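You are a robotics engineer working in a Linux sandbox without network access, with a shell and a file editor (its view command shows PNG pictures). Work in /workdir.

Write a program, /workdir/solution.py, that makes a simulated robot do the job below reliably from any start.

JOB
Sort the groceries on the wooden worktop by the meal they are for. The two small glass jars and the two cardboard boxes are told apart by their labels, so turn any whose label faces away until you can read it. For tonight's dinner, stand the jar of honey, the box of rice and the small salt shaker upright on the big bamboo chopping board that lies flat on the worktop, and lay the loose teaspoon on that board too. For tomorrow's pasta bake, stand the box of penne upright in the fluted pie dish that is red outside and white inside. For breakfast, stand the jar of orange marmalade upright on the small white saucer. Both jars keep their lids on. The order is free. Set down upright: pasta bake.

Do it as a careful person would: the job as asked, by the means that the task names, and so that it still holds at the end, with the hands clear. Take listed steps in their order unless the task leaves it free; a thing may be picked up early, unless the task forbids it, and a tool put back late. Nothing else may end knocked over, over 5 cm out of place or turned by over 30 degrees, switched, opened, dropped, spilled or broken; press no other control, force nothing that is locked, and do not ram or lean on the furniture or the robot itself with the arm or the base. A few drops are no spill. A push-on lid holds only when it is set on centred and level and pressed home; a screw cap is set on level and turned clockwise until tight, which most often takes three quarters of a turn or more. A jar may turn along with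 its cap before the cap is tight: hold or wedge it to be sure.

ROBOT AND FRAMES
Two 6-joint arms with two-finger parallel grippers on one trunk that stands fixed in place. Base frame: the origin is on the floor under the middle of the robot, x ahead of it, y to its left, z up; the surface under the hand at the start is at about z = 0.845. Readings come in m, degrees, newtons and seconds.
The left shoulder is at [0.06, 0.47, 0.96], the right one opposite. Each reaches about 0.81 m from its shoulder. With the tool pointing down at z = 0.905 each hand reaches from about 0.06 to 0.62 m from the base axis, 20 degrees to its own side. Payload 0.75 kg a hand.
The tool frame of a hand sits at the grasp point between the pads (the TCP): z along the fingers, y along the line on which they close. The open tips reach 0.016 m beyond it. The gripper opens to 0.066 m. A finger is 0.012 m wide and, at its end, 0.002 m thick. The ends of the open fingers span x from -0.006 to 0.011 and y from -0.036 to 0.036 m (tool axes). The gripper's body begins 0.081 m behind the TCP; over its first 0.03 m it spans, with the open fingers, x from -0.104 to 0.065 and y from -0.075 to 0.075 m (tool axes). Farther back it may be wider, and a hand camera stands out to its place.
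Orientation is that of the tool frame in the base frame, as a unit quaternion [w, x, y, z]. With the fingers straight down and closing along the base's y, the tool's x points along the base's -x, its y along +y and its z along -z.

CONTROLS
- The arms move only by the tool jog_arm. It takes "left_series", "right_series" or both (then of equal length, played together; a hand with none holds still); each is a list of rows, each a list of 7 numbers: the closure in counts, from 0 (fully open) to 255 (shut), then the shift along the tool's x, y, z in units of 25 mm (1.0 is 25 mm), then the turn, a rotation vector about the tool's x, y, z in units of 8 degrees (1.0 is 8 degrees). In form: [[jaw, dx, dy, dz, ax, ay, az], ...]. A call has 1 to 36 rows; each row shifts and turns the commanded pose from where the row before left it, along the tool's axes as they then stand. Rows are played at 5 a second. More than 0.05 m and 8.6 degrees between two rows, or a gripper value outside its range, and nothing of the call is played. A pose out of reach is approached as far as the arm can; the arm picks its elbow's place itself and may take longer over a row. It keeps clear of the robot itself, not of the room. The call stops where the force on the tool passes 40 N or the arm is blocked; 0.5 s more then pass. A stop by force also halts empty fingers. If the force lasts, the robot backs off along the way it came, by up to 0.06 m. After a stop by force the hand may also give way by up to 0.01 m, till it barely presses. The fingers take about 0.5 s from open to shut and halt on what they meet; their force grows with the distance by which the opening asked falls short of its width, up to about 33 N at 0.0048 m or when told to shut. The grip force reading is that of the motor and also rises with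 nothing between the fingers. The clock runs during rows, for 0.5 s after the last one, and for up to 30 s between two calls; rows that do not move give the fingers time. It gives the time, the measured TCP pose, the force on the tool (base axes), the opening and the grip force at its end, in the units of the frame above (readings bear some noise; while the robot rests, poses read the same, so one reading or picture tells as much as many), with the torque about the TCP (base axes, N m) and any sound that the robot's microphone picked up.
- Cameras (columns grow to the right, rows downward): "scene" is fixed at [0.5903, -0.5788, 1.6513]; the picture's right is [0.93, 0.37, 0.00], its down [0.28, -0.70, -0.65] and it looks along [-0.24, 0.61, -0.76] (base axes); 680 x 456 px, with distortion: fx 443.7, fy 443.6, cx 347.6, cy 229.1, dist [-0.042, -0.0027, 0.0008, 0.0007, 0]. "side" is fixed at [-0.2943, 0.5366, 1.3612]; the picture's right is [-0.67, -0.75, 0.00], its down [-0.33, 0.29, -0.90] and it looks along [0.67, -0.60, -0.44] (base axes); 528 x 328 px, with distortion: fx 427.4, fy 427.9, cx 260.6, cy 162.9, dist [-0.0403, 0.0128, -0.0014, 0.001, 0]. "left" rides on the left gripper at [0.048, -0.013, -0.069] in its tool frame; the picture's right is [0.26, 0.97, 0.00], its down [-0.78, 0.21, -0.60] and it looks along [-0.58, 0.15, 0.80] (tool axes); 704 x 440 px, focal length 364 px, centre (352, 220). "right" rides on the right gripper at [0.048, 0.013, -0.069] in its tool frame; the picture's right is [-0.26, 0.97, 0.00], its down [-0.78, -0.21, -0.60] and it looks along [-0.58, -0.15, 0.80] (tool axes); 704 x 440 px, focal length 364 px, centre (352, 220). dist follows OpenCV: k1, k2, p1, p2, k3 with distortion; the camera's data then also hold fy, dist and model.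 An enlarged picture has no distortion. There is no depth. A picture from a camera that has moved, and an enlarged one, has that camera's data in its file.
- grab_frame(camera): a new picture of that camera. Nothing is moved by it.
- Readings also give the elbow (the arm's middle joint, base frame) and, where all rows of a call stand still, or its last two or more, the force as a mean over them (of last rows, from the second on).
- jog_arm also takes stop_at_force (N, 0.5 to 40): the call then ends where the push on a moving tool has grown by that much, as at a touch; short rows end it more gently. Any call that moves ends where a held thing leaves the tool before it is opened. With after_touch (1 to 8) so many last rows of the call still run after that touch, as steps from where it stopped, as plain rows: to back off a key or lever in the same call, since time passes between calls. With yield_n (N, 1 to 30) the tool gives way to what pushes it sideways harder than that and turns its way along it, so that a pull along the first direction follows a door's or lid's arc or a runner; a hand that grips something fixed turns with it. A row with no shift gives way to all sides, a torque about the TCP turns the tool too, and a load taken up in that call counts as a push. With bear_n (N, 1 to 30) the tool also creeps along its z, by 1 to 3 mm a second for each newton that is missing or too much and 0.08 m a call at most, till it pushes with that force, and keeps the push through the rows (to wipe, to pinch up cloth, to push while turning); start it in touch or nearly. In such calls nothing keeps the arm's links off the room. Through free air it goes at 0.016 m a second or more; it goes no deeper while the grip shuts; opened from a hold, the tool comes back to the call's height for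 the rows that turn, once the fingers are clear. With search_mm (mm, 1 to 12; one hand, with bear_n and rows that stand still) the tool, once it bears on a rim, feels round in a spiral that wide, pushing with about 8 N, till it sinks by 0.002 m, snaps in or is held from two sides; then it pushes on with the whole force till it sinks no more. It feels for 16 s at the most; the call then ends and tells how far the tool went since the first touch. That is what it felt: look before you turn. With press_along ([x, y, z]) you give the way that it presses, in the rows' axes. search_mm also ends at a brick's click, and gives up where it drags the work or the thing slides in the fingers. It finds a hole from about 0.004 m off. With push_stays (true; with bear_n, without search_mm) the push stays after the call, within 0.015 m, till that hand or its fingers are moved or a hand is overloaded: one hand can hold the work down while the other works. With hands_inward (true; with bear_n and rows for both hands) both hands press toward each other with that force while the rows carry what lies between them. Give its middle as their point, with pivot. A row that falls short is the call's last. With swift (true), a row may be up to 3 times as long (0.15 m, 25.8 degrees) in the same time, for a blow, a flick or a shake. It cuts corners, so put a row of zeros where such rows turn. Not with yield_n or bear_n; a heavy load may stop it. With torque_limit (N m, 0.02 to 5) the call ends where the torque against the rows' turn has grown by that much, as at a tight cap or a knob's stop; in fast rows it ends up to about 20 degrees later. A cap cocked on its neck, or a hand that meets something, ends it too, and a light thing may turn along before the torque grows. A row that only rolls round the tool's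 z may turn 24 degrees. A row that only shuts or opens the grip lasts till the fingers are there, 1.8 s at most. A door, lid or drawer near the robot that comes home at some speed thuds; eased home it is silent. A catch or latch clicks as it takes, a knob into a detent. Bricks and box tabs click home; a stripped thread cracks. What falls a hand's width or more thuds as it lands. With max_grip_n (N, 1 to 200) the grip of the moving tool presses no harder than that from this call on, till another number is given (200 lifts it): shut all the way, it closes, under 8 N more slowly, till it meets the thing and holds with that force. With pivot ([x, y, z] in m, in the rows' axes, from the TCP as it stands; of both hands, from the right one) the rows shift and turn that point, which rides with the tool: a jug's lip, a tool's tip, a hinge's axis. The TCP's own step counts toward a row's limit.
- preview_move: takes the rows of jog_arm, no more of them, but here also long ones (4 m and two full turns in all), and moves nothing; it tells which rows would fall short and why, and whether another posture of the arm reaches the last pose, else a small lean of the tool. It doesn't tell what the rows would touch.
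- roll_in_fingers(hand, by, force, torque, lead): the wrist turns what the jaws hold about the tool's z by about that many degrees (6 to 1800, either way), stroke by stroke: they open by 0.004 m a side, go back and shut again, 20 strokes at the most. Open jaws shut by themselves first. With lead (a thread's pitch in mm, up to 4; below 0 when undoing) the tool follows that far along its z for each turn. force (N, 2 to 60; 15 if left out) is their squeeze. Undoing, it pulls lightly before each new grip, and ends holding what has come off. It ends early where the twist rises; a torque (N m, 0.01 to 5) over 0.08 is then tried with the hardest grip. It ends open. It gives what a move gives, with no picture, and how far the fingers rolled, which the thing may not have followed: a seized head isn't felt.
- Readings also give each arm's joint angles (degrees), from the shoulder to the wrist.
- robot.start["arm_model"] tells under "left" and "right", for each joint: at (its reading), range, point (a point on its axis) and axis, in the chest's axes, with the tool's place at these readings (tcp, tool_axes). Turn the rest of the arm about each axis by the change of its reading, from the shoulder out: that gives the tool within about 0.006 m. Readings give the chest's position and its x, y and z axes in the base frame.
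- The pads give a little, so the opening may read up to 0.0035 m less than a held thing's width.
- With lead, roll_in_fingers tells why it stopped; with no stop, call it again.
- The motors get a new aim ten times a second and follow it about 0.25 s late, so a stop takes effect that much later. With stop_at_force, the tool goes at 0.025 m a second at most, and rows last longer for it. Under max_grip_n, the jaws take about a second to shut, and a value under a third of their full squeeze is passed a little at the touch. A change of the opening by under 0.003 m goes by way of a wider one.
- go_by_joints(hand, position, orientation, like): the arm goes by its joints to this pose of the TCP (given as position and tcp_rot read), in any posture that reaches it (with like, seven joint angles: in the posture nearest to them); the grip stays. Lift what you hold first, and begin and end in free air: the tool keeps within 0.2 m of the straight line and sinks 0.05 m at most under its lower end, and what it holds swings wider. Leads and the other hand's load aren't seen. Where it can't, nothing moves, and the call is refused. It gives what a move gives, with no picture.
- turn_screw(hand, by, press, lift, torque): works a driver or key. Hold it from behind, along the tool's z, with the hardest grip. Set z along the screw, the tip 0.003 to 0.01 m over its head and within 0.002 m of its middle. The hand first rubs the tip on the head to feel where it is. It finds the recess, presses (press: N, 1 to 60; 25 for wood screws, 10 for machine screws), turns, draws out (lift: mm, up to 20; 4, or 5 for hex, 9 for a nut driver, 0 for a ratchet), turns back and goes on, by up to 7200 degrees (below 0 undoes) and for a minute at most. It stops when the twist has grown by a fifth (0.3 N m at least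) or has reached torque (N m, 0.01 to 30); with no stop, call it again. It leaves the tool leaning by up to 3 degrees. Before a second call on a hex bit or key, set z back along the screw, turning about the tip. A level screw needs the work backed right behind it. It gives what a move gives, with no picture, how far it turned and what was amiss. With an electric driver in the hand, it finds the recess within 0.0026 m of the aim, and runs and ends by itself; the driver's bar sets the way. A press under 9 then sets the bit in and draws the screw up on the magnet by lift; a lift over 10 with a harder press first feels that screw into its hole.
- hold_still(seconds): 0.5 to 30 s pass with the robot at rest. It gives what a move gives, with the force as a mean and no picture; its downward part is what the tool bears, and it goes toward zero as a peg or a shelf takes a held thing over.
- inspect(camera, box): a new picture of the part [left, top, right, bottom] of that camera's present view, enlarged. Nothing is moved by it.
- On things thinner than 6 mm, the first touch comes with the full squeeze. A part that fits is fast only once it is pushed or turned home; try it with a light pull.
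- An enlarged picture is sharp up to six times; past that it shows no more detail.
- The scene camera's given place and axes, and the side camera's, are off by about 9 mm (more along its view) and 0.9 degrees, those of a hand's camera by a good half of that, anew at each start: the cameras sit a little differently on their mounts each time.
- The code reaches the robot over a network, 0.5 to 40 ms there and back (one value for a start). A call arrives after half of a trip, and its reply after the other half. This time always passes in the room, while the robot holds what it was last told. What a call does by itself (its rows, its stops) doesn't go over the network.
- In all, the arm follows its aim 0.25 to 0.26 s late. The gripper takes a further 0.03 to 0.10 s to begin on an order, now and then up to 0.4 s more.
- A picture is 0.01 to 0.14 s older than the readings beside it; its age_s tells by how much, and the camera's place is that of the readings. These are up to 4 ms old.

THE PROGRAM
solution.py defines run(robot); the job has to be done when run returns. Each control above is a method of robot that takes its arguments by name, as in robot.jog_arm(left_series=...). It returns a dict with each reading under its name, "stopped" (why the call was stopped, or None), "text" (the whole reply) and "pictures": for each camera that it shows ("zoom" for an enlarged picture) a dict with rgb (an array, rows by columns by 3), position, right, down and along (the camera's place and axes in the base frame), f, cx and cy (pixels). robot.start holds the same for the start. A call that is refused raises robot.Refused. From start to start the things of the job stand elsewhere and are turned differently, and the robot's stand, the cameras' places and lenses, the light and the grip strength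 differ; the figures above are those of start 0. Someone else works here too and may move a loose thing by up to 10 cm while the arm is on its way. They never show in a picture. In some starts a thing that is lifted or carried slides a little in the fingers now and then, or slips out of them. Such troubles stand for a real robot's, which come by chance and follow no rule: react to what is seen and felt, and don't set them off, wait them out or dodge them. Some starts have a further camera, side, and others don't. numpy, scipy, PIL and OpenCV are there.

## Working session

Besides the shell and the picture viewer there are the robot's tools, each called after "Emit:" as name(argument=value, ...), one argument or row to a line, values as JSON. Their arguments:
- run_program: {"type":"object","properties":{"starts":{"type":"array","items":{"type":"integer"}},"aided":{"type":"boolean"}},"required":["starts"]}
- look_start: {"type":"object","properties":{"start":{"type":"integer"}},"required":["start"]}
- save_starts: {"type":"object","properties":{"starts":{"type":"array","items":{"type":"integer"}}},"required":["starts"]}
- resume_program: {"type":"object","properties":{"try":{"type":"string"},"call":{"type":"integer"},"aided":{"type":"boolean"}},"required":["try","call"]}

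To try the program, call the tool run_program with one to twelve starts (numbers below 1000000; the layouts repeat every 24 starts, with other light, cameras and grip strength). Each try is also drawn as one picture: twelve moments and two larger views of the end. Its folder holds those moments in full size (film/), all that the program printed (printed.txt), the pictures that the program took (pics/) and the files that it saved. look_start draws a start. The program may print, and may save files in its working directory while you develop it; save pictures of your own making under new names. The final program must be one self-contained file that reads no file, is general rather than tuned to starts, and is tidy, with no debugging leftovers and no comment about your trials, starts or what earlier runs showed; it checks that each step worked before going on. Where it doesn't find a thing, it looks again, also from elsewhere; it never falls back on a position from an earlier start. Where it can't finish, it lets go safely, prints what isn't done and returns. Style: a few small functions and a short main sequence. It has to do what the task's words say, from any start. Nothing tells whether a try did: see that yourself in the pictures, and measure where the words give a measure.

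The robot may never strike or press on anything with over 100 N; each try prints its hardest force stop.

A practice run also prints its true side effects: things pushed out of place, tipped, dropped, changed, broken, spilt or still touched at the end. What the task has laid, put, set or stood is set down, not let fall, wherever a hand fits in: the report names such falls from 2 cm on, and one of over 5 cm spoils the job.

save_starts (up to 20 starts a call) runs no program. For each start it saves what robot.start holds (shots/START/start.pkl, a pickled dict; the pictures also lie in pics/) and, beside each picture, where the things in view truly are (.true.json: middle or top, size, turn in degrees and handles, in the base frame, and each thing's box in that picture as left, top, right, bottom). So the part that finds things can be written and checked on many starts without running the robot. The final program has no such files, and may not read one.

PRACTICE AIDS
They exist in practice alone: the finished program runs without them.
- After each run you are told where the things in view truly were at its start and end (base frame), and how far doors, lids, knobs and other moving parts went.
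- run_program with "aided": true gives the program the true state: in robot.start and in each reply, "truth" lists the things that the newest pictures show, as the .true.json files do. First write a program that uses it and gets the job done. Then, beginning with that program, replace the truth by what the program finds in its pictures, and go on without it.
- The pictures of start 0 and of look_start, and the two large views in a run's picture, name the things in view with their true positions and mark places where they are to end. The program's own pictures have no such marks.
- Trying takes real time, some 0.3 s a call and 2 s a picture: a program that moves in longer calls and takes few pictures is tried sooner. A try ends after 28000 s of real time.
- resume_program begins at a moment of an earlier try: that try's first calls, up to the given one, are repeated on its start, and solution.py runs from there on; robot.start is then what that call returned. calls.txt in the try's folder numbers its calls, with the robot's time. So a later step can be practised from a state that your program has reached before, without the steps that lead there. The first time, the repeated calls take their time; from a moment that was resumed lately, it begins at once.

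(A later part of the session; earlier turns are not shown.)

```bash
cd /workdir && ls && ls src dev bak runs | head -100 && wc -l src/*.py && cat mk.sh
```

```text
bak
dev
mk.sh
pics
runs
shots
solution.py
src
start0
trace.txt
view
bak:
src_014
src_016
src_017
src_019

dev:
ba.py
ba2.py
ba_004_start0.pkl
ba_004_start1.pkl
ba_004_start14.pkl
ba_004_start6.pkl
big.py
cal.py
carry.py
cols.py
cover.py
ed.py
errfit.py
eye.py
fall.py
fing.py
fing2.py
fric.py
gain.py
ih2.py
ih3.py
ih4.py
inhand.py
kin.py
lay.py
like.py
like2.py
low.py
montage.py
mount_004_start0.pkl
mount_004_start1.pkl
mount_004_start14.pkl
mount_004_start6.pkl
off.py
sol_004_start0.pkl
sol_004_start1.pkl
sol_004_start14.pkl
sol_004_start6.pkl
sum.py
t1.py
t10.py
t2.py
t3.py
t4.py
t5.py
t6.py
t7.py
t8.py
t9.py
t_force.py
t_hand.py
t_survey.py
trace.py
truth.py
unwrap.py
wrap.py
x_fall.py

runs:
003_start0
004_start0
004_start1
004_start14
004_start6
005_start0
006_start0
007_start6
008_start0
009_start0
009_start1
009_start2
009_start3
010_start0
010_start1
010_start2
011_start0
011_start1
011_start2
011_start3
011_start4
011_start5
012_start0
013_start0
014_start10
014_start11
014_start12
014_start13
014_start14
014_start6
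014_start7
014_start8
014_start9
015_start11
  426 src/a_core.py
  290 src/b_things.py
  274 src/c_plan.py
  274 src/d_job.py
 1264 total
#!/bin/sh
cd /workdir; cat src/*.py $1 dev/trace.py dev/wrap.py > solution.py; python3 -c "import solution"
```

```bash
cd /workdir && cat src/a_core.py
```

```text
"""Sort the groceries on the worktop by the meal they are for.

The hand cameras are calibrated on the fingers and on the grain of the worktop. Things are
found in views from above, measured again from close by, carried low and set down by touch.
"""
import itertools
from collections import Counter
from dataclasses import dataclass, replace

import cv2
import numpy as np
from scipy import ndimage
from scipy.optimize import least_squares
from scipy.spatial.transform import Rotation

TABLE = 0.845
BOARD_HEIGHT = 0.018
UP = np.array([0.0, 0.0, 1.0])


class Setback(Exception):
    """A step did not work out; the job goes on after a fresh look."""


# ---------------------------------------------------------------- kinematics

SIDE = {"left": -1, "right": 1}
UPPER_ARM, FOREARM, HAND, ELBOW_SET = 0.30585, 0.3, 0.1997, 11.23
JOINT_MIN = np.array([-120, -70, 28, -150, 8, -171])
JOINT_MAX = np.array([120, 66, 160, 150, 122, 171])


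def spin(axis, degrees):
    """Rotation matrices about the x (0), y (1) or z (2) axis."""
    angle = np.radians(degrees)
    rot = np.zeros(np.shape(angle) + (3, 3))
    i, k = (axis + 1) % 3, (axis + 2) % 3
    rot[..., axis, axis] = 1
    rot[..., i, i] = rot[..., k, k] = np.cos(angle)
    rot[..., k, i], rot[..., i, k] = np.sin(angle), -np.sin(angle)
    return rot


def tool_axes(heading, lean):
    """Fingers closing level and leaning from straight down toward heading, camera on top."""
    return spin(2, np.add(heading, 180)) @ spin(1, np.add(lean, 180))


def wrap(degrees, period=360):
    return (degrees + period / 2) % period - period / 2


def bearing(vector):
    return np.degrees(np.arctan2(vector[..., 1], vector[..., 0]))


def shoulder(hand):
    return np.array([0.06, -0.47 * SIDE[hand], 0.96])


def forward(hand, joints):
    """TCP position and tool axes for six joint angles."""
    waist, lift, elbow, roll, bend, twist = np.moveaxis(joints, -1, 0)
    base = spin(2, SIDE[hand] * waist)
    upper, fore = base @ spin(1, lift + ELBOW_SET), base @ spin(1, lift + elbow)
    rot = fore @ spin(2, SIDE[hand] * roll) @ spin(1, bend) @ spin(2, SIDE[hand] * twist)
    return shoulder(hand) + (UPPER_ARM * upper + FOREARM * fore + HAND * rot)[..., 2], rot


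def inverse(hand, pos, rot):
    """Joint angles for TCP poses, NaN where the arm is too short."""
    wrist = pos - HAND * rot[..., 2] - shoulder(hand)
    span = np.linalg.norm(wrist, axis=-1)
    with np.errstate(invalid="ignore"):
        slope, near, far = np.degrees(np.arccos([
            wrist[..., 2] / span,
            (span**2 + UPPER_ARM**2 - FOREARM**2) / (2 * span * UPPER_ARM),
            (span**2 + FOREARM**2 - UPPER_ARM**2) / (2 * span * FOREARM)]))
    rest = spin(1, -slope - far) @ spin(2, -bearing(wrist)) @ rot
    return np.stack([
        SIDE[hand] * bearing(wrist), slope - near - ELBOW_SET, near + far + ELBOW_SET,
        SIDE[hand] * bearing(rest[..., 2]), np.degrees(np.arccos(rest[..., 2, 2].clip(-1, 1))),
        SIDE[hand] * bearing(rest[..., 2, :] * [-1, 1, 1])], -1)


def reachable(joints):
    return ((joints > JOINT_MIN) & (joints < JOINT_MAX)).all(-1)


def straight(start, end, step, turn_step):
    """Poses along the straight line between two poses, both ends included."""
    turn = Rotation.from_matrix(end[1] @ start[1].T).as_rotvec(degrees=True)
    count = max(np.linalg.norm(end[0] - start[0]) / step, np.linalg.norm(turn) / turn_step)
    share = np.linspace(0, 1, int(count) + 2)[:, None]
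    return (start[0] + share * (end[0] - start[0]),
            Rotation.from_rotvec(share * turn, degrees=True).as_matrix() @ start[1])


def way_up(hand, joints):
    """Joint angles that lift the hand over everything: straight up, else by the shoulder."""
    path = [joints]
    while (pose := forward(hand, path[-1]))[0][2] < TABLE + 0.32 and len(path) < 40:
        step = inverse(hand, pose[0] + 0.025 * UP, pose[1])
        smooth = reachable(step) and step[2] > 50 and abs(step - path[-1]).max() < 10
        path.append(step if smooth else path[-1] - [0, 2.5, 0, 0, 0, 0])


# ---------------------------------------------------------------- pictures

OPENING = 0.0662
# Outline of an open finger as its camera sees it (tool axes): back, tip and inner edge.
FINGER_EDGES = np.array([[[16.06, 48.84, -20], [9.85, 36.26, 10]],
                         [[8, 32.56, 13.83], [1, 32.56, 13.83]],
                         [[-1.94, 32.93, 10], [-16.13, 36.79, -30]]]) / 1000
FINGER_SHAPE = np.array([[22.3, 61.4, -50], [9.6, 34.6, 13.9], [9.6, 32.5, 13.9],
                         [-0.6, 32.5, 13.9], [-30.3, 40.7, -70], [-10, 80, -70]]) / 1000
JOINT_OFFSET = np.array([0.7, 0.7, 0.7, 3.0, 3.0, 3.0])
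JOINT_PLAY = np.array([0.12, 0.12, 0.15, 0.4, 0.4, 0.4])


def ramp(value, zero, one):
    return np.clip((value - zero) / (one - zero), 0, 1)


def colour_classes(rgb):
    """How much each pixel looks like each kind of surface, from 0 to 255."""
    smooth = cv2.GaussianBlur(rgb.astype(np.float32) / 255, (0, 0), 0.7)
    hue, sat, val = cv2.split(cv2.cvtColor(smooth, cv2.COLOR_RGB2HSV))
    yellow = (smooth[..., 1] - smooth[..., 2]) / (smooth[..., 0] + 0.01)
    gold = np.maximum(ramp(yellow, 0.42, 0.52), ramp(hue, 35, 41) * ramp(sat, 0.3, 0.45))
    gold *= ramp(hue, 62, 54) * ramp(val, 0.25, 0.4)
    grey = ramp(sat, 0.46, 0.26) * ramp(val, 0.1, 0.2)
    ink = ramp(sat, 0.2, 0.35) * ramp(val, 0.1, 0.16)
    green = ink * ramp(hue, 60, 75) * ramp(hue, 140, 125)
    teal = ink * ramp(hue, 135, 150) * ramp(hue, 215, 200)
    white = ramp(sat, 0.42, 0.26) * ramp(val, 0.3, 0.5)
    wood = ramp(abs(hue - 30), 10, 6) * ramp(abs(sat - 0.6), 0.26, 0.18) * ramp(val, 0.25, 0.35)
    orange = ramp(abs(hue - 26), 12, 8) * ramp(sat, 0.4, 0.65) * ramp(val, 0.2, 0.3)
    classes = {"gold": gold, "grey": grey, "white": white, "green": green, "teal": teal,
               "card": np.minimum(white + green + teal, 1), "dark": ramp(val, 0.6, 0.35),
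               "chrome": np.maximum(grey, ramp(val, 0.2, 0.1)),
               "wood": wood, "bright": val, "orange": orange}
    return {name: np.uint8(255 * share) for name, share in classes.items()}


def features(grey, mask, strip=200, overlap=20):
    """Places and descriptors of the strongest features, sought strip by strip to save memory."""
    found = [np.zeros((0, 132), np.float32)]
    for first in range(0, grey.shape[1] - 2 * overlap, strip):
        part = np.s_[:, first:first + strip + 2 * overlap]
        points, codes = cv2.SIFT_create(0, 3, 0.01, 20).detectAndCompute(grey[part], mask[part])
        found += [np.r_[p.response, first + p.pt[0] - 0.25, p.pt[1] - 0.25, 1, codes[i]]
                  for i, p in enumerate(points) if 0 <= p.pt[0] - overlap < strip]
    found = np.vstack(found, dtype=np.float32)
    return np.hsplit(found[np.argsort(-found[:, 0])[:1200], 1:], [3])


class View:
    """A hand camera's picture, placed by the joint readings plus their estimated errors."""

    def __init__(self, arm, picture, joints):
        self.arm, self.rgb, self.joints, self.width = arm, picture["rgb"], joints, arm.width
        self.focal, self.centre = picture["f"], np.array([picture["cx"], picture["cy"]]) - 0.5
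        self.place(arm.errors)
        self.classes = colour_classes(self.rgb)
        self.clear = self.beside_fingers()
        self.read_grain()

    def place(self, errors):
        self.errors = errors
        self.tcp, self.tool = forward(self.arm.name, self.joints + errors)
        self.pos, self.rot = self.tcp + self.tool @ self.arm.eye[0], self.tool @ self.arm.eye[1]

    def project(self, points):
        local = (points - self.pos) @ self.rot
        return self.centre + self.focal * local[..., :2] / np.maximum(local[..., 2:], 1e-3)

    def shade(self, colour, pixels):
        return sample(self.classes[colour], pixels) * (3 if colour == "bright" else 1) / 255

    def beside_fingers(self):
        mask = np.ones(self.rgb.shape[:2], np.uint8)
        for side in (1, -1):
            finger = (FINGER_SHAPE - [0, (OPENING - self.width) / 2, 0]) * [1, side, 1]
            cv2.fillPoly(mask, [self.project(self.tcp + finger @ self.tool.T).astype(np.int32)], 0)
        return cv2.erode(mask, np.ones((9, 9)), borderValue=0)

    def read_grain(self):
        """Lay the picture flat to find features of the wood; the board's grain runs crosswise."""
        cells = np.c_[[0, 0.001, 0], [0.001, 0, 0], [0.15, -0.65, TABLE] - self.pos]
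        warp = np.c_[self.focal * np.eye(3, 2), [*self.centre, 1]] @ self.rot.T @ cells
        grey = cv2.cvtColor(self.rgb, cv2.COLOR_RGB2GRAY)
        grey = cv2.GaussianBlur(grey, (0, 0), 0.0003 * self.focal / (self.pos[2] - TABLE))
        wood = np.uint8(cv2.blur(self.classes["wood"] * self.clear, (9, 9)) > 204)
        grey, wood = (cv2.warpPerspective(a, np.linalg.inv(warp), (1300, 800)) for a in (grey, wood))
        ahead, aside = np.abs(np.gradient(cv2.GaussianBlur(np.float32(grey), (0, 0), 1)))
        bamboo = np.uint8(cv2.GaussianBlur(np.sign(aside - ahead) * wood, (0, 0), 10) > 0)
        self.classes["bamboo"] = self.classes["wood"] * cv2.warpPerspective(
            bamboo, warp, self.clear.shape[::-1])
        spots, self.descriptors = features(grey, wood)
        self.rays = spots @ cells.T @ self.rot
        self.levels = TABLE + BOARD_HEIGHT * bamboo[tuple(spots[:, 1::-1].T.astype(int))]

    def grain_places(self):
        """Where the features lie, and how far away: x, y and range."""
        rays = self.rays @ self.rot.T
        rays *= (self.levels[:, None] - self.pos[2]) / rays[:, 2:]
        return np.c_[self.pos[:2] + rays[:, :2], np.linalg.norm(rays, axis=1)]


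def grid(step, z, xs, ys):
    return np.stack(np.meshgrid(np.arange(*xs, step), np.arange(*ys, step), z, indexing="ij"),
                    -1)[:, :, 0]


def sample(image, pixels):
    return cv2.remap(np.float32(image), np.float32(pixels).clip(-9, 9999), None, cv2.INTER_LINEAR)


def likeness(before, now, mask):
    """How well two pictures agree in and around a mask, but for where a black arm has come in."""
    one, other = (cv2.GaussianBlur(np.float32(rgb) + 10, (0, 0), 1) for rgb in (before, now))
    hidden = (other.max(-1) < 90) & (other.max(-1) < 0.6 * ndimage.minimum_filter(one.max(-1), 7))
    rows, columns = np.nonzero(ndimage.maximum_filter(mask, 5) > ndimage.maximum_filter(hidden, 19))
    one, other = (np.log(a / cv2.GaussianBlur(a, (0, 0), 2)) for a in (one, other))
    one, other = one[rows, columns].ravel(), np.pad(other, [(4, 4), (4, 4), (0, 0)])
    shifted = (other[rows + down, columns + right].ravel() for down, right in np.ndindex(9, 9))
    return max((one @ a + 0.3) / (np.linalg.norm(one) * np.linalg.norm(a) + 0.3) for a in shifted)


def eye_from_fingers(pictures, eye):
    """The camera's true place on the hand, from the outline of the open fingers."""
    red = np.percentile([p["rgb"][..., 0] for p in pictures], 75, axis=0)
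    labels, _ = ndimage.label(red > 0.58 * np.percentile(red, 75))
    room = labels == np.bincount(labels[labels > 0]).argmax()
    distance = np.where(room, ndimage.distance_transform_edt(room) - 0.5,
                        0.5 - ndimage.distance_transform_edt(~room))
    points = np.linspace(FINGER_EDGES[:, 0], FINGER_EDGES[:, 1], 30).reshape(-1, 3)
    points = np.vstack([points, points * [1, -1, 1]])
    focal, centre = pictures[0]["f"], [pictures[0]["cy"] - 0.5, pictures[0]["cx"] - 0.5]

    def moved(change):
        return eye[0] + change[:3], Rotation.from_rotvec(change[3:]).as_matrix() @ eye[1]

    def misfit(change, stiffness):
        pos, rot = moved(change)
        local = (points - pos) @ rot
        pixels = centre + focal * local[:, 1::-1] / local[:, 2:]
        off = ndimage.map_coordinates(distance, pixels.T, order=1, mode="nearest")
        return np.r_[off, change[3:] * stiffness]

    change = np.zeros(6)
    for loss, stiffness in (("linear", 1e4), ("soft_l1", 100)):
        change = least_squares(misfit, change, bounds=(-0.03, 0.03), x_scale=0.01, loss=loss,
                               args=(stiffness,)).x
    return moved(change)


def match_grain(one, other, gate):
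    """Indices of the grain features that two views share."""
    if min(len(one.rays), len(other.rays)) >= 12:
        found = cv2.BFMatcher().knnMatch(one.descriptors, other.descriptors, 2)
        pairs = np.array([(a.queryIdx, a.trainIdx) for a, b in found
                          if a.distance < 0.85 * b.distance], int).reshape(-1, 2)
        here, there = one.grain_places()[pairs[:, 0], :2], other.grain_places()[pairs[:, 1], :2]
        near = np.linalg.norm(here - there, axis=1) < gate
        if near.sum() >= 12:
            _, agree = cv2.findHomography(1000 * here[near], 1000 * there[near], cv2.RANSAC, 1.5)
            if agree is not None and agree.sum() >= 12:
                return pairs[near][agree.ravel() > 0].T
    return np.zeros((2, 0), int)


def grain_slopes(view):
    """How a view's features move on the worktop for each degree of joint error."""
    errors, places, slopes = view.errors, view.grain_places(), []
    for nudge in 0.01 * np.eye(6):
        view.place(errors + nudge)
        slopes.append((view.grain_places() - places) / 0.01)
    view.place(errors)
    return np.stack(slopes, -1)


def register(views, anchors, spread, gate):
    """Adjust the views' joint errors till their wood grain agrees, also with the anchors'."""
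    every = views + anchors
    links = [(i, k, *match_grain(every[i], every[k], gate))
             for i in range(len(views)) for k in range(i + 1, len(every))]
    prior, first, size = np.linalg.inv(spread), np.ravel([v.errors for v in views]), len(spread)
    change = np.zeros(size)
    for tolerance in np.geomspace(gate / 2, 0.0005, 12):
        places, slopes = [v.grain_places() for v in every], [grain_slopes(v) for v in views]
        slopes += [np.zeros((len(v.rays), 3, 6)) for v in anchors]
        normal, pull = np.zeros((6 * len(every),) * 2), np.zeros(6 * len(every))
        for i, k, mine, theirs in links:
            ranges = places[i][mine, 2:] + places[k][theirs, 2:]
            gap = (places[i][mine, :2] - places[k][theirs, :2]) / ranges
            slope = np.concatenate([slopes[i][mine], slopes[k][theirs] * [[-1], [-1], [1]]], -1)
            slope = (slope[:, :2] - gap[..., None] * slope[:, 2:]) / ranges[..., None]
            weight = 2e6 / (1 + (gap**2).sum(1) / tolerance**2) / (1 + len(mine) / 20)
            index = np.r_[6 * i:6 * i + 6, 6 * k:6 * k + 6]
            normal[np.ix_(index, index)] += np.einsum("n,nij,nik->jk", weight, slope, slope)
            pull[index] -= np.einsum("n,nij,ni->j", weight, slope, gap)
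        change += np.linalg.solve(normal[:size, :size] + prior, pull[:size] - prior @ change)
        for view, errors in zip(views, (first + change).reshape(-1, 6)):
            view.place(errors)
    return sum(len(link[2]) for link in links)


# ---------------------------------------------------------------- arms

SAG = np.array([0, 2.3, 1.0, 1.2, 1.2, 0])       # degrees for each m of lever
LOAD_SAG = np.array([0, 2.1, 2.4, 8, 8, 0])      # the same for each kg held
FRICTION = np.array([0.2, 0.5, 0.33, 0.22, 0.22, 0.25])  # degrees by which a joint trails its aim
SHUT = 255


class Arm:
    """One arm, moved in true poses: joint errors, sag and friction are allowed for."""

    def __init__(self, robot, name):
        self.robot, self.name = robot, name
        self.errors, self.drift, self.lead = np.zeros((3, 6))
        self.jaw, self.load, self.gain = 0, 0.0, 1.0
        self.read(robot.start)
        self.aim = pos, rot = forward(name, self.joints)
        camera = robot.start["pictures"][name]
        axes = Rotation.from_matrix(np.transpose([camera[k] for k in ("right", "down", "along")]))
        self.eye = rot.T @ (camera["position"] - pos), rot.T @ axes.as_matrix()

    def read(self, reply):
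        rot = Rotation.from_quat(np.roll(reply[f"{self.name}_tcp_rot"], -1)).as_matrix()
        coarse = np.delete(reply[f"{self.name}_joint angles"], 2)
        fine = inverse(self.name, np.array(reply[f"{self.name}_position"]), rot)
        self.joints = fine if abs(fine - coarse).max() < 1 else coarse
        self.width = reply[f"{self.name}_gripper_width"]
        self.force = np.array(reply.get(f"{self.name}_mean force", reply[f"{self.name}_ft_force"]))

    def pose(self):
        return forward(self.name, self.joints + self.errors)

    def sag(self, joints):
        nudged = forward(self.name, joints[..., None, :] + np.eye(7, 6))[0][..., 2]
        return (SAG + self.load * LOAD_SAG) * np.degrees(nudged[..., 6:] - nudged[..., :6])

    def swing(self, goal):
        """Go to a posture by the joints, or in an arch if that is refused; only for free air."""
        joints = np.clip(goal - self.errors - self.sag(goal), JOINT_MIN - 1, JOINT_MAX + 1)
        aim = forward(self.name, joints)
        self.drift, self.lead = np.zeros((2, 6))
        try:
            self.finish(self.robot.go_by_joints(
                hand=self.name, position=aim[0].tolist(), like=np.insert(joints, 2, 0).tolist(),
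                orientation=np.roll(Rotation.from_matrix(aim[1]).as_quat(), 1).tolist()), aim)
        except self.robot.Refused:
            path = np.linspace(self.joints + self.errors, goal, 36)
            path[:, 1] -= 15 * np.sin(np.linspace(0, np.pi, 36))
            self.follow(path, relax=False, learn=0)

    def finish(self, reply, aim):
        self.read(reply)
        halted = reply["stopped"] or "out of reach" in reply["text"]
        self.aim = forward(self.name, self.joints) if halted else aim
        return not halted

    def play(self, joints):
        """Aim at these joint angles in turn, five a second. False if that was cut short."""
        aims = [self.aim]
        for aim in zip(*forward(self.name, joints)):
            aims += list(zip(*straight(aims[-1], aim, 0.045, 8)))[1:]
        rows = [[self.jaw, *((pos - old_pos) @ old_rot / 0.025).tolist(),
                 *(Rotation.from_matrix(old_rot.T @ rot).as_rotvec(degrees=True) / 8).tolist()]
                for (old_pos, old_rot), (pos, rot) in zip(aims, aims[1:])]
        for first in range(0, len(rows), 36):
            reply = self.robot.jog_arm(**{f"{self.name}_series": rows[first:first + 36]})
            if not self.finish(reply, aims[:first + 37][-1]):
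                return False
        return True

    def follow(self, path, relax=True, learn=0.6):
        """Track joint angles, leading each joint by its friction; relax ends with them at ease."""
        joints = path - self.errors
        if np.isnan(joints).any() or abs(np.diff(joints, axis=0)).max() > 90:
            return False
        sag = self.sag(joints)
        easy = joints - sag - self.drift
        lead, aims = self.lead, []
        for move, rest, weight in zip(np.diff(joints, axis=0), easy[1:], abs(sag[1:])):
            lead = np.clip(lead + move / 0.1, -1, 1)
            aims.append(rest + lead * (FRICTION + 0.45 * weight))
        self.lead = np.zeros(6) if relax else lead
        done = self.play(np.array(aims + [aims[-1], easy[-1]] * relax))
        if done:
            self.drift = np.clip(self.drift + learn * (self.joints - joints[-1]), -1.5, 1.5)
        return done

    def move(self, pos, rot, step=0.02):
        return self.follow(inverse(self.name, *straight(self.pose(), (pos, rot), step, 5)))

    def grip(self, opening):
        jaw = round(SHUT * (1 - opening / OPENING))
        if jaw != self.jaw:
            self.jaw = jaw
            self.read(self.robot.jog_arm(**{f"{self.name}_series": [[jaw, 0, 0, 0, 0, 0, 0]] * 3}))

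    def picture(self):
        self.read(self.robot.hold_still(seconds=0.5))
        picture = self.robot.grab_frame(camera=self.name)["pictures"][self.name]
        return picture | {"rgb": cv2.convertScaleAbs(picture["rgb"], alpha=self.gain)}

    def set_exposure(self):
        """Scale this camera's pictures so that the wood is as bright as in any other's."""
        rgb = self.picture()["rgb"]
        self.gain *= 170 / np.average(rgb[..., 0], weights=colour_classes(rgb)["wood"] + 0.01)


# Poses of the left hand as x, y, z, heading and lean; those of the right are mirrored.
LOW_LOOKOUTS = [(0.17, 0.06, 1.14, 165, 0), (0.43, 0.35, 1.15, 78, 0), (0.17, 0.3, 1.14, 160, 0)]
LOOKOUTS = [(0.29, 0.13, 1.33, -25, 55), (0.35, 0.31, 1.35, 10, 45), (0.39, 0.24, 1.35, -15, 50),
            (0.44, 0.36, 1.33, -40, 50), (0.38, 0.38, 1.33, -65, 55), (0.29, 0.43, 1.35, -57, 69)]
REST = LOOKOUTS[-1]


def posture(hand, x, y, z, heading, lean):
    return inverse(hand, np.array([x, -SIDE[hand] * y, z]), tool_axes(-SIDE[hand] * heading, lean))
```

```bash
cd /workdir && cat src/b_things.py
```

```text
# ---------------------------------------------------------------- things

def rings(*profile):
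    """Points of a round body from (radius, height) pairs."""
    round_ = spin(2, np.arange(0, 360, 6))[..., 0]
    return np.vstack([radius * round_ + height * UP for radius, height in profile])


def slab(length, width, *heights):
    return np.array(list(itertools.product((-length / 2, length / 2), (-width / 2, width / 2),
                                           heights)))


@dataclass(eq=False)
class Thing:
    name: str
    form: str
    size: tuple
    parts: list             # convex parts as (colour class, points)
    ink: str = None         # colour class of the lower part of its label
    floor: float = 0.0      # height at which things stand on it
    pos: np.ndarray = None  # middle of its foot
    yaw: float = 0.0        # way of its length; for a jar, the way its label faces
    match: float = 0.0

    @property
    def round(self):
        return self.size[0] == self.size[1]

    def placed(self, points):
        return self.pos + points @ spin(2, self.yaw).T

    def hull(self):
        length, width, height = self.size
        if self.round:
            return rings((width / 2, 0), (width / 2, height))
        return slab(length, width, 0, height)

    def beyond_rim(self, points):
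        """Level distance from its footprint, negative inside."""
        local = abs((points - self.pos) @ spin(2, self.yaw))[..., :2]
        if self.round:
            return np.linalg.norm(local, axis=-1) - self.size[0] / 2
        over = local - np.array(self.size[:2]) / 2
        return np.linalg.norm(over.clip(0), axis=-1) + over.max(-1).clip(max=0)

    def distance(self, points):
        beside = self.beyond_rim(points)
        top = np.interp(beside, (-0.035, -0.015), (self.floor or self.size[2], self.size[2]))
        above = points[..., 2] - self.pos[2] - top
        return np.hypot(beside.clip(0), above.clip(0)) + np.maximum(beside, above).clip(max=0)


def carton(name, length, width, height, mouth, ink):
    parts = [("dark", slab(*mouth, height + 0.001)),
             ("card", slab(length - 0.003, width - 0.003, 0.002, height - 0.02))]
    return Thing(name, "box", (length, width, height), parts, ink)


def jar(name, width, height, lid, ink):
    parts = [("gold", rings((lid / 2, height - 0.014), (lid / 2, height - 0.0015)))]
    return Thing(name, "jar", (width, width, height), parts, ink)


SPOON_BOWL = rings((1, 0.01)) * [0.0225, 0.0145, 1] + [0.0475, 0, 0]
SPOON_HANDLE = np.array([[-0.07, -0.005, 0.003], [-0.07, 0.005, 0.003],
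                         [0.025, -0.0025, 0.012], [0.025, 0.0025, 0.012]])
# Tall things come first, as they hide the others.
KINDS = [
    carton("penne", 0.122, 0.056, 0.19, (0.105, 0.04), "green"),
    carton("rice", 0.115, 0.048, 0.17, (0.103, 0.034), "teal"),
    jar("marmalade", 0.072, 0.106, 0.061, "orange"),
    jar("honey", 0.07, 0.099, 0.0598, "white"),
    Thing("pie dish", "base", (0.253, 0.253, 0.045), [("white", rings((0.126, 0.045)))], floor=0.008),
    Thing("saucer", "base", (0.149, 0.149, 0.02), [("white", rings((0.075, 0.02)))], floor=0.008),
    Thing("salt", "shaker", (0.042, 0.042, 0.088),
          [("chrome", rings((0.0163, 0.077), (0.0137, 0.084), (0.004, 0.088))),
           ("grey", rings((0.0195, 0.008), (0.0165, 0.05)))]),
    Thing("board", "base", (0.36, 0.238, BOARD_HEIGHT),
          [("bamboo", slab(0.35, 0.238, BOARD_HEIGHT)), ("bright", slab(0.36, 0.238, BOARD_HEIGHT))],
          floor=BOARD_HEIGHT),
    Thing("teaspoon", "spoon", (0.14, 0.029, 0.014), [("grey", SPOON_BOWL), ("grey", SPOON_HANDLE)]),
]
KIND = {kind.name: kind for kind in KINDS}
FALLEN = [Thing("salt", "fallen", (0.088, 0.042, 0.042), [
    ("grey", rings(*profile) @ spin(1, 93).T + [-0.044, 0, 0.021])
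    for profile in ([(0.013, 0.074), (0.009, 0.085)], [(0.019, 0.005), (0.0165, 0.055)])])]


def floor_height(points, things):
    """Height of what a thing would stand on at these places."""
    height = np.full(points.shape[:-1], TABLE)
    for base in things:
        if base.floor:
            height = np.where(base.beyond_rim(points) < 0, TABLE + base.floor, height)
    return height


def silhouette(thing, view):
    mask = np.zeros_like(view.clear)
    pixels = view.project(thing.placed(thing.hull())).clip(-9999, 9999).astype(np.int32)
    return cv2.fillConvexPoly(mask, cv2.convexHull(pixels), 1)


def outline(thing, points, view):
    """Points along a part's outline in a view, with their outward directions in the picture."""
    corners = thing.placed(points)
    corners = corners[cv2.convexHull(view.project(corners).astype(np.float32),
                                     returnPoints=False).ravel()]
    corners = np.vstack([corners, corners[:1]])
    run_up = np.r_[0, np.linalg.norm(np.diff(corners, axis=0), axis=1).cumsum()]
    at = (np.arange(80) + 0.5) / 80 * run_up[-1]
    along = np.diff(view.project(corners), axis=0)[np.searchsorted(run_up, at) - 1]
    outward = along[:, ::-1] * [1, -1] / np.linalg.norm(along, axis=1, keepdims=True)
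    return np.transpose([np.interp(at, run_up, c) for c in corners.T]), outward


def edge_evidence(thing, view, clear, reach):
    """For outline points: the edge strength at 41 offsets, and the offset for a change of pose."""
    for colour, points in thing.parts:
        spots, outward = outline(thing, points, view)
        pixels = view.project(spots)
        stride = np.maximum(reach / 12 * view.focal / np.linalg.norm(spots - view.pos, axis=1), 0.5)
        line = pixels[:, None] + np.arange(-25, 26)[:, None] * (stride[:, None] * outward)[:, None]
        in_sight = sample(clear, line)
        seen = in_sight[:, 18:33].min(1) > 0.9
        strength = ndimage.correlate1d(view.shade(colour, line), [0.2] * 5 + [0] + [-0.2] * 5)
        strength *= ndimage.minimum_filter1d(in_sight, 11)
        motions = [*np.eye(3), np.radians(np.cross(UP, spots - thing.pos))]
        shifts = [((view.project(spots + 1e-4 * m) - pixels) * outward).sum(1) / 1e-4 / stride
                  for m in motions]
        yield strength[seen, 5:-5].clip(0), np.transpose(shifts)[seen]


def fit(thing, views, masks=None, reach=0.01, free_height=False):
    """Shift and turn a thing till its outline lies on the edges in the views."""
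    masks = masks or [view.clear for view in views]
    for span in (reach, reach / 2, reach / 5, reach / 15):
        found = [e for v, m in zip(views, masks) for e in edge_evidence(thing, v, m, span)]
        strength, shifts = (np.vstack(column) for column in zip(*found))
        if len(strength) < 15:
            return replace(thing, match=0.0)
        steps = np.linspace(-span, span, 9)
        turns = [0] if thing.round else np.degrees(steps / (thing.size[0] / 2))
        changes = np.array(list(itertools.product(steps, steps, steps if free_height else [0], turns)))
        offsets = changes @ shifts.T + 20
        rows = np.broadcast_to(np.arange(len(strength)), offsets.shape)
        scores = sample(strength, np.stack([offsets, rows], -1)).mean(1)
        best = changes[scores.argmax()]
        thing = replace(thing, pos=thing.pos + best[:3], yaw=thing.yaw + best[3], match=scores.max())
    return thing


CELL = 0.0025


def stencils(kind, yaw):
    """For each part, a filter that weighs its footprint against a band around it."""
    half = int(np.hypot(*kind.size[:2]) / 2 / CELL) + 7
    for colour, points in kind.parts:
        cells = (points @ spin(2, yaw).T)[:, 1::-1] / CELL + half
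        inside = cv2.fillConvexPoly(np.zeros((2 * half + 1,) * 2, np.float32),
                                    cv2.convexHull(cells.round().astype(np.int32)), 1)
        band = cv2.dilate(inside, cv2.getStructuringElement(cv2.MORPH_ELLIPSE, (11, 11))) - inside
        contrast = 0.5 if colour in ("card", "bright") else 1
        yield inside / inside.sum() - contrast * band / band.sum()


def candidates(kind, views, masks, bases):
    """The few places where the views agree best with a kind of thing."""
    cells = grid(CELL, TABLE, (0.13, 0.95 if kind.floor else 0.82), (-0.58, 0.62))
    cells[..., 2] = floor_height(cells, bases)
    layers = []
    for colour, points in kind.parts:
        votes, voters = 0, 0.3
        for view, mask in zip(views, masks):
            pixels = view.project(cells + points[:, 2].mean() * UP)
            in_sight = sample(mask, pixels)
            votes, voters = votes + in_sight * view.shade(colour, pixels), voters + in_sight
        layers.append(votes / voters)
    yaws = [0] if kind.round else range(0, 180 if kind.form in ("box", "base") else 360, 6)
    best, best_yaw = np.zeros((2, *cells.shape[:2]))
    for yaw in yaws:
        score = np.min([cv2.filter2D(layer, -1, stencil)
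                        for layer, stencil in zip(layers, stencils(kind, yaw))], 0)
        best, best_yaw = np.maximum(score, best), np.where(score > best, yaw, best_yaw)
    peaks = np.argwhere((best > 0) & (best == ndimage.maximum_filter(best, 21)))
    for i, k in peaks[np.argsort(-best[tuple(peaks.T)])[:4]]:
        yield replace(kind, pos=cells[i, k], yaw=best_yaw[i, k], match=best[i, k])


def masked(views, things):
    """For each view, the part that neither the fingers nor these things hide."""
    return [view.clear * np.prod([1 - cv2.dilate(silhouette(thing, view), np.ones((5, 5)))
                                  for thing in things if thing.name != "board"], 0, np.uint8)
            for view in views]


def open_sight(views, thing, others):
    """For each view, the part where nothing stands between the camera and a thing."""
    return [masked([view], [other for other in others if thing.floor or
                            (other.pos - thing.pos)[:2] @ (view.pos - thing.pos)[:2] > 0])[0]
            for view in views]


def plausible(thing, known):
    """A thing is not where a like one stands, and can only have fallen on its way to the board."""
    if thing.form == "fallen":
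        return "board" in known and known["board"].beyond_rim(thing.pos) < 0.18
    return all(other.beyond_rim(thing.pos) > 0 for other in known.values() if other.form == thing.form)


def search(kind, views, masks, bases, known):
    """The best plausible match for a kind of thing, or None."""
    options = [(0.06, None)]
    shapes = [shape for shape in KINDS + FALLEN if shape.name == kind.name]
    for rough in (rough for shape in shapes for rough in candidates(shape, views, masks, bases)):
        if plausible(rough, known):
            thing = fit(rough, views, masks, free_height=kind.form == "jar")
            height_agrees = ramp(abs(thing.pos[2] - rough.pos[2]), 0.016, 0.002)
            options.append((rough.match * thing.match * height_agrees, thing))
    thing = max(options, key=lambda option: option[0])[1]
    if thing and thing.form == "jar":
        thing.yaw = label_direction(thing, views, masks)
    return thing


def track(views, expected):
    """Those of the expected things that the views confirm, by name."""
    found = {}
    for name in (name for name in KIND if name in expected):
        thing = fit(expected[name], views, open_sight(views, expected[name], found.values()))
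        if thing.match > (0.22 if thing.form == "box" else 0.3):
            found[name] = thing
    return found


def find(views, expected):
    """All things of the job that the views show, by name."""
    kept, found = track(views, expected), {}
    for kind in KINDS:
        bases = [] if kind.floor else (kept | found).values()
        thing = kept.get(kind.name) or search(kind, views, masked(views, found.values()), bases, kept)
        if thing:
            found[kind.name] = thing
    for thing in found.values():
        if not thing.floor:
            thing.pos[2] = floor_height(thing.pos, found.values())
    return found


def paint(spots, normals, colour, views, masks):
    """How well points of a surface are seen, and that weight times their colour class."""
    seen = painted = 0
    for view, mask in zip(views, masks):
        pixels, sight = view.project(spots), view.pos - spots
        distance = np.linalg.norm(sight, axis=-1)
        weight = sample(mask, pixels) * ramp((normals * sight).sum(-1) / distance, 0.2, 0.6)
        seen += weight
        painted += weight * view.shade(colour, pixels)
    return seen, painted


def label_direction(jar_, views, masks):
    angles = np.arange(0, 360, 5)
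    normals = spin(2, angles)[:, None, :, 0]
    spots = jar_.pos + normals * jar_.size[0] / 2 + np.linspace(0.04, 0.054, 5)[:, None] * UP
    seen, white = (a.sum(1) for a in paint(spots, normals, "white", views, masks))
    label = np.interp(abs(wrap(angles - angles[:, None])), (0, 90, 110, 180), (1.3, 1, -1, -1.3))
    return angles[(label @ ((white - 0.35 * seen) / (seen + 1))).argmax()]


def read_label(thing, views, masks):
    """The name that a box's or jar's label shows, or None if it cannot be read."""
    if thing.form == "jar":
        normals = spin(2, np.arange(-40, 41, 5))[:, None, :, 0]
        spots = normals * thing.size[0] / 2
    else:
        normals = np.repeat([[[0, 1, 0]], [[0, -1, 0]]], 11, 0)
        spots = normals * thing.size[1] / 2
        spots[:, 0, 0] = np.tile(np.linspace(-0.05, 0.05, 11), 2)
    spots = thing.placed(spots + np.linspace(0.014, 0.03, 5)[:, None] * UP)
    shares = {}
    for kind in (kind for kind in KINDS if kind.form == thing.form):
        seen, inked = paint(spots, normals @ spin(2, thing.yaw).T, kind.ink, views, masks)
        shares[kind.name] = inked.sum() / (seen.sum() + 10)
    less, more = sorted(shares, key=shares.get)
    return more if shares[more] > shares[less] + 0.15 else None
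```

```bash
cd /workdir && cat src/c_plan.py
```

```text
# ---------------------------------------------------------------- planning

PAD = np.array([0.004, 0, 0.008])  # middle of the pads, in tool axes
HEADINGS = np.arange(-180, 180, 15.0)
RISE = np.r_[UP, 0, 0]


@dataclass
class Grip:
    height: float  # of the pads over the thing's foot
    hover: float   # from how much higher the hand comes down
    lift: float    # room under the carried thing, which may slide down in the fingers
    leans: tuple
    width: tuple   # least and greatest opening with the thing in hand
    mass: float
    opening: float = OPENING
    shifts: tuple = (0,)  # of the pads along the thing


GRIPS = {
    "penne": Grip(0.152, 0.06, 0.028, (40, 50, 58, 66), (0.042, 0.062), 0.45),
    "rice": Grip(0.135, 0.06, 0.028, (20, 30, 40, 50, 58), (0.035, 0.054), 0.5),
    "marmalade": Grip(0.098, 0.025, 0.018, (0, 15, 30, 40), (0.054, 0.064), 0.4),
    "honey": Grip(0.091, 0.025, 0.018, (0, 15, 30, 40, 50), (0.053, 0.063), 0.4),
    "salt": Grip(0.06, 0.045, 0.028, (0, 15, 30, 40, 50), (0.024, 0.045), 0.1),
    "fallen": Grip(0.019, 0.045, 0.028, (-50, -20, 0, 15, 30, 40), (0.024, 0.045), 0.1, 0.052),
    "teaspoon": Grip(0.009, 0.035, 0.018, (-30, -15, 0, 15, 30), (0.0005, 0.015), 0.02,
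                     0.026, (0, 0.015, -0.03)),
}


def grip_for(thing):
    return GRIPS.get(thing.form, GRIPS[thing.name])


def hand_points(opening):
    """Points on the fingers, the rails, both camera mounts and the wrist, in tool axes."""
    def block(*ranges):
        return list(itertools.product(*(np.linspace(*r) for r in ranges)))

    fingers = [(0.004 + x * (0.007 + 0.3 * back), y * (opening / 2 + 0.003 + 0.42 * back),
                0.016 - back) for back, x, y in block((0, 0.09, 5), (-1, 1, 2), (-1, 1, 2))]
    return np.array(fingers + block((-0.02, 0.02, 2), (-0.075, 0.075, 5), (-0.115, -0.081, 2))
                    + block((0.065, 0.065, 1), (-0.03, 0.03, 2), (-0.11, -0.075, 2))
                    + block((-0.114, -0.065, 2), (-0.026, 0.026, 2), (-0.15, -0.09, 2))
                    + block((-0.04, 0.04, 2), (-0.035, 0.035, 2), (-0.23, -0.15, 2)))


def clearance(hand, joints, obstacles, opening=OPENING):
    """Least distance from the hand and the forearm to the obstacles, for each posture."""
    pos, rot = forward(hand, joints)
    elbow = shoulder(hand) + UPPER_ARM * (spin(2, SIDE[hand] * joints[..., 0])
                                          @ spin(1, joints[..., 1] + ELBOW_SET))[..., 2]
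    forearm = np.linspace(pos - HAND * rot[..., 2], elbow, 6, axis=-2)
    points = pos[..., None, :] + hand_points(opening) @ np.swapaxes(rot, -1, -2)
    gaps = [points[..., 20:, 2].min(-1) - TABLE - 0.02]
    for thing in obstacles:
        gaps += [thing.distance(points).min(-1), thing.distance(forearm).min(-1) - 0.04]
    return np.where(reachable(joints), np.min(gaps, 0), -1)


def crowding(gap):
    """Cost of passing something at this distance."""
    return np.where(gap < 0.004, np.inf, 10 * ramp(gap, 0.035, 0) ** 2)


@dataclass
class Hold:
    """A way of holding a thing. Its stations are x, y, z of the thing's foot, heading and pitch."""
    hand: str
    thing: Thing
    heading: float
    lean: float
    shift: float

    @property
    def grip(self):
        return grip_for(self.thing)

    @property
    def start(self):
        return np.r_[self.thing.pos, self.heading, 0]

    def turned(self, stations):
        return spin(2, self.thing.yaw + stations[..., 3] - self.heading)

    def put(self, station):
        """The thing as it stands at a station."""
        return replace(KIND[self.thing.name] if station[4] else self.thing, pos=station[:3].copy(),
                       yaw=self.thing.yaw + station[3] - self.heading)

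    def pose(self, stations, rise=0.0):
        rot = tool_axes(stations[..., 3], self.lean + stations[..., 4])
        pads = stations[..., :3] + self.turned(stations) @ [self.shift, 0, self.grip.height]
        stood_up = ramp(abs(stations[..., 4:]), 0, 45) * (self.thing.size[0] / 2 - self.grip.height)
        return pads + (rise + stood_up) * UP - rot @ PAD, rot

    def joints(self, stations, rise=0.0):
        return inverse(self.hand, *self.pose(stations, rise))

    def foot(self, stations):
        """Points around the thing's foot."""
        length, width, _ = self.thing.size
        rim = (rings((width / 2, 0))[::5] if self.thing.round else
               np.vstack([slab(part * length, width, 0) for part in (1, 0.6, 0.2)]))
        return stations[..., None, :3] + rim @ np.swapaxes(self.turned(stations), -1, -2)

    def room(self, stations, obstacles):
        """Least distance from the thing to the obstacles."""
        foot = self.foot(stations)
        return np.min([other.distance(foot).min(-1) for other in obstacles], 0, initial=1)

    def cost(self, stations, obstacles):
        """Cost for the hand of taking or leaving the thing at each station."""
        joints, hover = self.joints(stations), self.joints(stations, self.grip.hover + 0.01)
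        gap = clearance(self.hand, np.array([joints, hover]), obstacles, self.grip.opening).min(0)
        gap[abs(hover - joints).max(-1) > 40] = -1
        wrist_ahead = -self.pose(stations)[1][..., 0, 2]
        return np.fmin(
            crowding(gap) + 20 * ramp(wrist_ahead, 0.1, 0.6) + 6 * ramp(hover[..., 2], 60, 28) ** 2
            + ramp(joints[..., 4], 30, 8) + ramp(abs(joints[..., 5]), 155, 171), np.inf)


def around(place, things):
    """These things, but for a base under that place."""
    return [thing for thing in things if not (thing.floor and thing.beyond_rim(place) < 0)]


def sidestep(hold, obstacles):
    """The nearest station just off the ground from which a thing rises clear of its neighbours."""
    shifts = rings((0, 0.004), (0.012, 0.004), (0.024, 0.004))[::5]
    stations = spread_out(hold.thing.pos + shifts, [hold.heading])
    room = hold.room(stations - 0.03 * RISE, around(hold.thing.pos, obstacles))
    return stations[np.minimum(room, 0.01).argmax()]


def spread_out(places, headings=HEADINGS):
    attitudes = [(heading, 0) for heading in headings]
    return np.c_[np.repeat(places, len(headings), 0), np.tile(attitudes, (len(places), 1))]


def legs(corners, step=0.022):
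    """Stations along the straight lines from corner to corner."""
    return np.vstack([corners[0]] + [
        np.linspace(a, b, 2 + int(max(np.linalg.norm((b - a)[:3]) / step, *abs(b - a)[3:] / 7)))[1:]
        for a, b in zip(corners, corners[1:])])


def route(hold, goal, obstacles):
    """Cost and corners of the lowest clear way to the goal: aside, up, across and down."""
    start, lift = sidestep(hold, obstacles), hold.grip.lift
    across = np.r_[spin(2, bearing(goal - start))[:, 1], 0, 0]
    best = np.inf, None
    for extra, detour, unwind in itertools.product((0, 0.012, 0.037, 0.07, 0.11, 0.19),
                                                   (0, -0.05, 0.05, -0.1, 0.1, -0.16, 0.16),
                                                   (0, -360, 360)):
        end = goal + [0, 0, 0, unwind, 0]
        cost = 60 * extra + 5 * abs(detour) + abs(end[3] - start[3]) / 200
        if cost > best[0] or abs(end[3] - start[3]) > 300:
            continue
        corners = np.array([start, start, (start + end) / 2 + detour * across, end, end])
        corners[1:4, 2] = max(hold.thing.pos[2], end[2]) + lift + extra
        stations = legs(corners + np.outer([lift, 0, 0, 0, lift], RISE))
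        joints = hold.joints(np.vstack([hold.start, stations]))
        if reachable(joints).all() and abs(np.diff(joints, axis=0)).max() < 25:
            cost += crowding(min(clearance(hold.hand, joints[1:], obstacles, hold.grip.width[1]).min(),
                                 hold.room(stations - (lift - 0.018) * RISE, obstacles).min()) + 0.004)
            best = min(best, (cost, corners), key=lambda option: option[0])
    return best


def plan(thing, goals, things):
    """Cost, hold and station of the best move of a thing to one of the goals."""
    grip, others = grip_for(thing), [other for other in things.values() if other is not thing]
    headings = HEADINGS if thing.round else wrap(thing.yaw + np.array([0, 180, -6, 6, 174, 186]))
    skew = 0 if thing.round else abs(wrap(headings - thing.yaw, 180))
    options = []
    for hand, lean, shift in itertools.product(SIDE, grip.leans, grip.shifts):
        takes = skew / 2 + abs(lean) / 40 + 200 * abs(shift) + Hold(
            hand, thing, headings, lean, shift).cost(spread_out([thing.pos], headings),
                                                     around(thing.pos, others))
        for i in np.argsort(takes)[:min(12, np.sum(takes < 100))]:
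            hold = Hold(hand, thing, headings[i], lean, shift)
            options += [(takes[i] + cost, hold, goal) for cost, goal in endings(hold, goals, things)]
    best = np.inf, None, None
    for cost, hold, goal in sorted(options, key=lambda option: option[0])[:100]:
        if cost + 1.3 < best[0]:
            cost += route(hold, goal, others)[0]
            best = min(best, (cost, hold, goal), key=lambda option: option[0])
    return best


def endings(hold, goals, things):
    """The three most promising goals for a hold, each after its cost."""
    stations, costs = goals(hold, things)
    if not len(stations):
        return []
    beside = around(stations[0, :3], [other for other in things.values() if other is not hold.thing])
    costs += hold.cost(stations, beside) + crowding(hold.room(stations, beside) + 0.004)
    twist = abs(hold.joints(stations)[:, 5] - hold.joints(hold.start)[5])
    ranks = np.argsort(costs + 10 * ramp(twist, 90, 300) ** 2 + twist / 300)
    return [(costs[k], stations[k]) for k in ranks[:3] if costs[k] < 100]


PLACES = {"penne": "pie dish", "rice": "board", "marmalade": "saucer", "honey": "board",
          "teaspoon": "board", "salt": "board"}
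# Where each thing would best be on the board: ahead of its middle, to the left, and how urgently.
BOARD_SPOTS = {"rice": (0.06, 0, 100), "honey": (-0.045, 0.058, 100),
               "teaspoon": (-0.122, -0.045, 20), "salt": (-0.085, -0.065, 10)}
BOARD_HOLES = np.array([[-0.147, 0.088, 0], [0.147, -0.088, 0]])  # whichever way round it lies


def into_middle(hold, things):
    """Goal stations in the middle of a round base, and their costs."""
    base = things[PLACES[hold.thing.name]]
    return spread_out([base.pos + base.floor * UP]), 0


def onto_board(hold, things):
    """Goals that are well on the board and clear of its hole."""
    board, (*spot, urgency) = things["board"], BOARD_SPOTS[hold.thing.name]
    lengthwise, liked = replace(board, yaw=wrap(board.yaw, 180)), np.r_[spot, board.floor]
    shifts = grid(0.02, 0, (-0.16, 0.101), (-0.14, 0.141)).reshape(-1, 3)
    stations = spread_out(lengthwise.placed(liked + shifts))
    foot = hold.foot(stations)
    margin = -board.beyond_rim(foot).max(-1)
    hole = np.linalg.norm((foot[:, :, None] - board.placed(BOARD_HOLES))[..., :2], axis=-1)
    keep = (margin > 0.014) & (hole.min((1, 2)) > 0.03) & reachable(hold.joints(stations))
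    astray = np.linalg.norm(stations[:, :3] - lengthwise.placed(liked), axis=1)
    return stations[keep], (urgency * astray + 2 * ramp(margin, 0.025, 0.014))[keep]


def halfway(hold, things):
    """Goals on the bare worktop, from where the thing can be taken in another way."""
    places = grid(0.03, TABLE, (0.28, 0.44), (-0.21, 0.22)).reshape(-1, 3)
    bare = np.min([thing.beyond_rim(places) for thing in things.values()], 0) > 0.03
    stations = spread_out(places[bare])
    liked = 0.34, things[PLACES[hold.thing.name]].pos[1] / 2
    return stations, 30 * np.linalg.norm(stations[:, :2] - liked, axis=1)


def stand_up(hold, things):
    """Goals that stand a fallen thing up or, failing that, lay it with its top to the left arm."""
    lying, costs = halfway(hold, things)
    top = wrap(hold.thing.yaw - hold.heading)
    standing = lying + [0, 0, 0, 0, 90 if abs(top) < 90 else -90]
    return np.r_[standing, lying], np.r_[costs, costs + 30 + abs(wrap(lying[:, 3] + top - 130)) / 5]


def toward_robot(thing):
    return bearing([-0.2, 0, 0] - thing.pos)


def label_forward(hold, things):
    """Goals that leave a jar where it is, with its label toward the robot."""
    askew = np.arange(-30, 31, 15)
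    headings = wrap(hold.heading + toward_robot(hold.thing) - hold.thing.yaw + askew)
    place = sidestep(hold, [other for other in things.values() if other is not hold.thing])
    return spread_out([[*place[:2], hold.thing.pos[2]]], headings), abs(askew) / 30


def next_move(things, names, unread):
    """The easiest move, with a liking for the earlier names; a move halfway is the last resort."""
    moves = [(name, label_forward if name in unread else
              stand_up if things[name].form == "fallen" else
              onto_board if PLACES[name] == "board" else into_middle) for name in names]
    best = np.inf, None, None
    for rank, (name, goals) in enumerate(moves + [(name, halfway) for name in names]):
        if 12 * rank < best[0] and not (best[1] and goals is halfway):
            cost, hold, goal = plan(things[name], goals, things)
            best = min(best, (cost + 12 * rank, hold, goal), key=lambda option: option[0])
    return best[1:]
```

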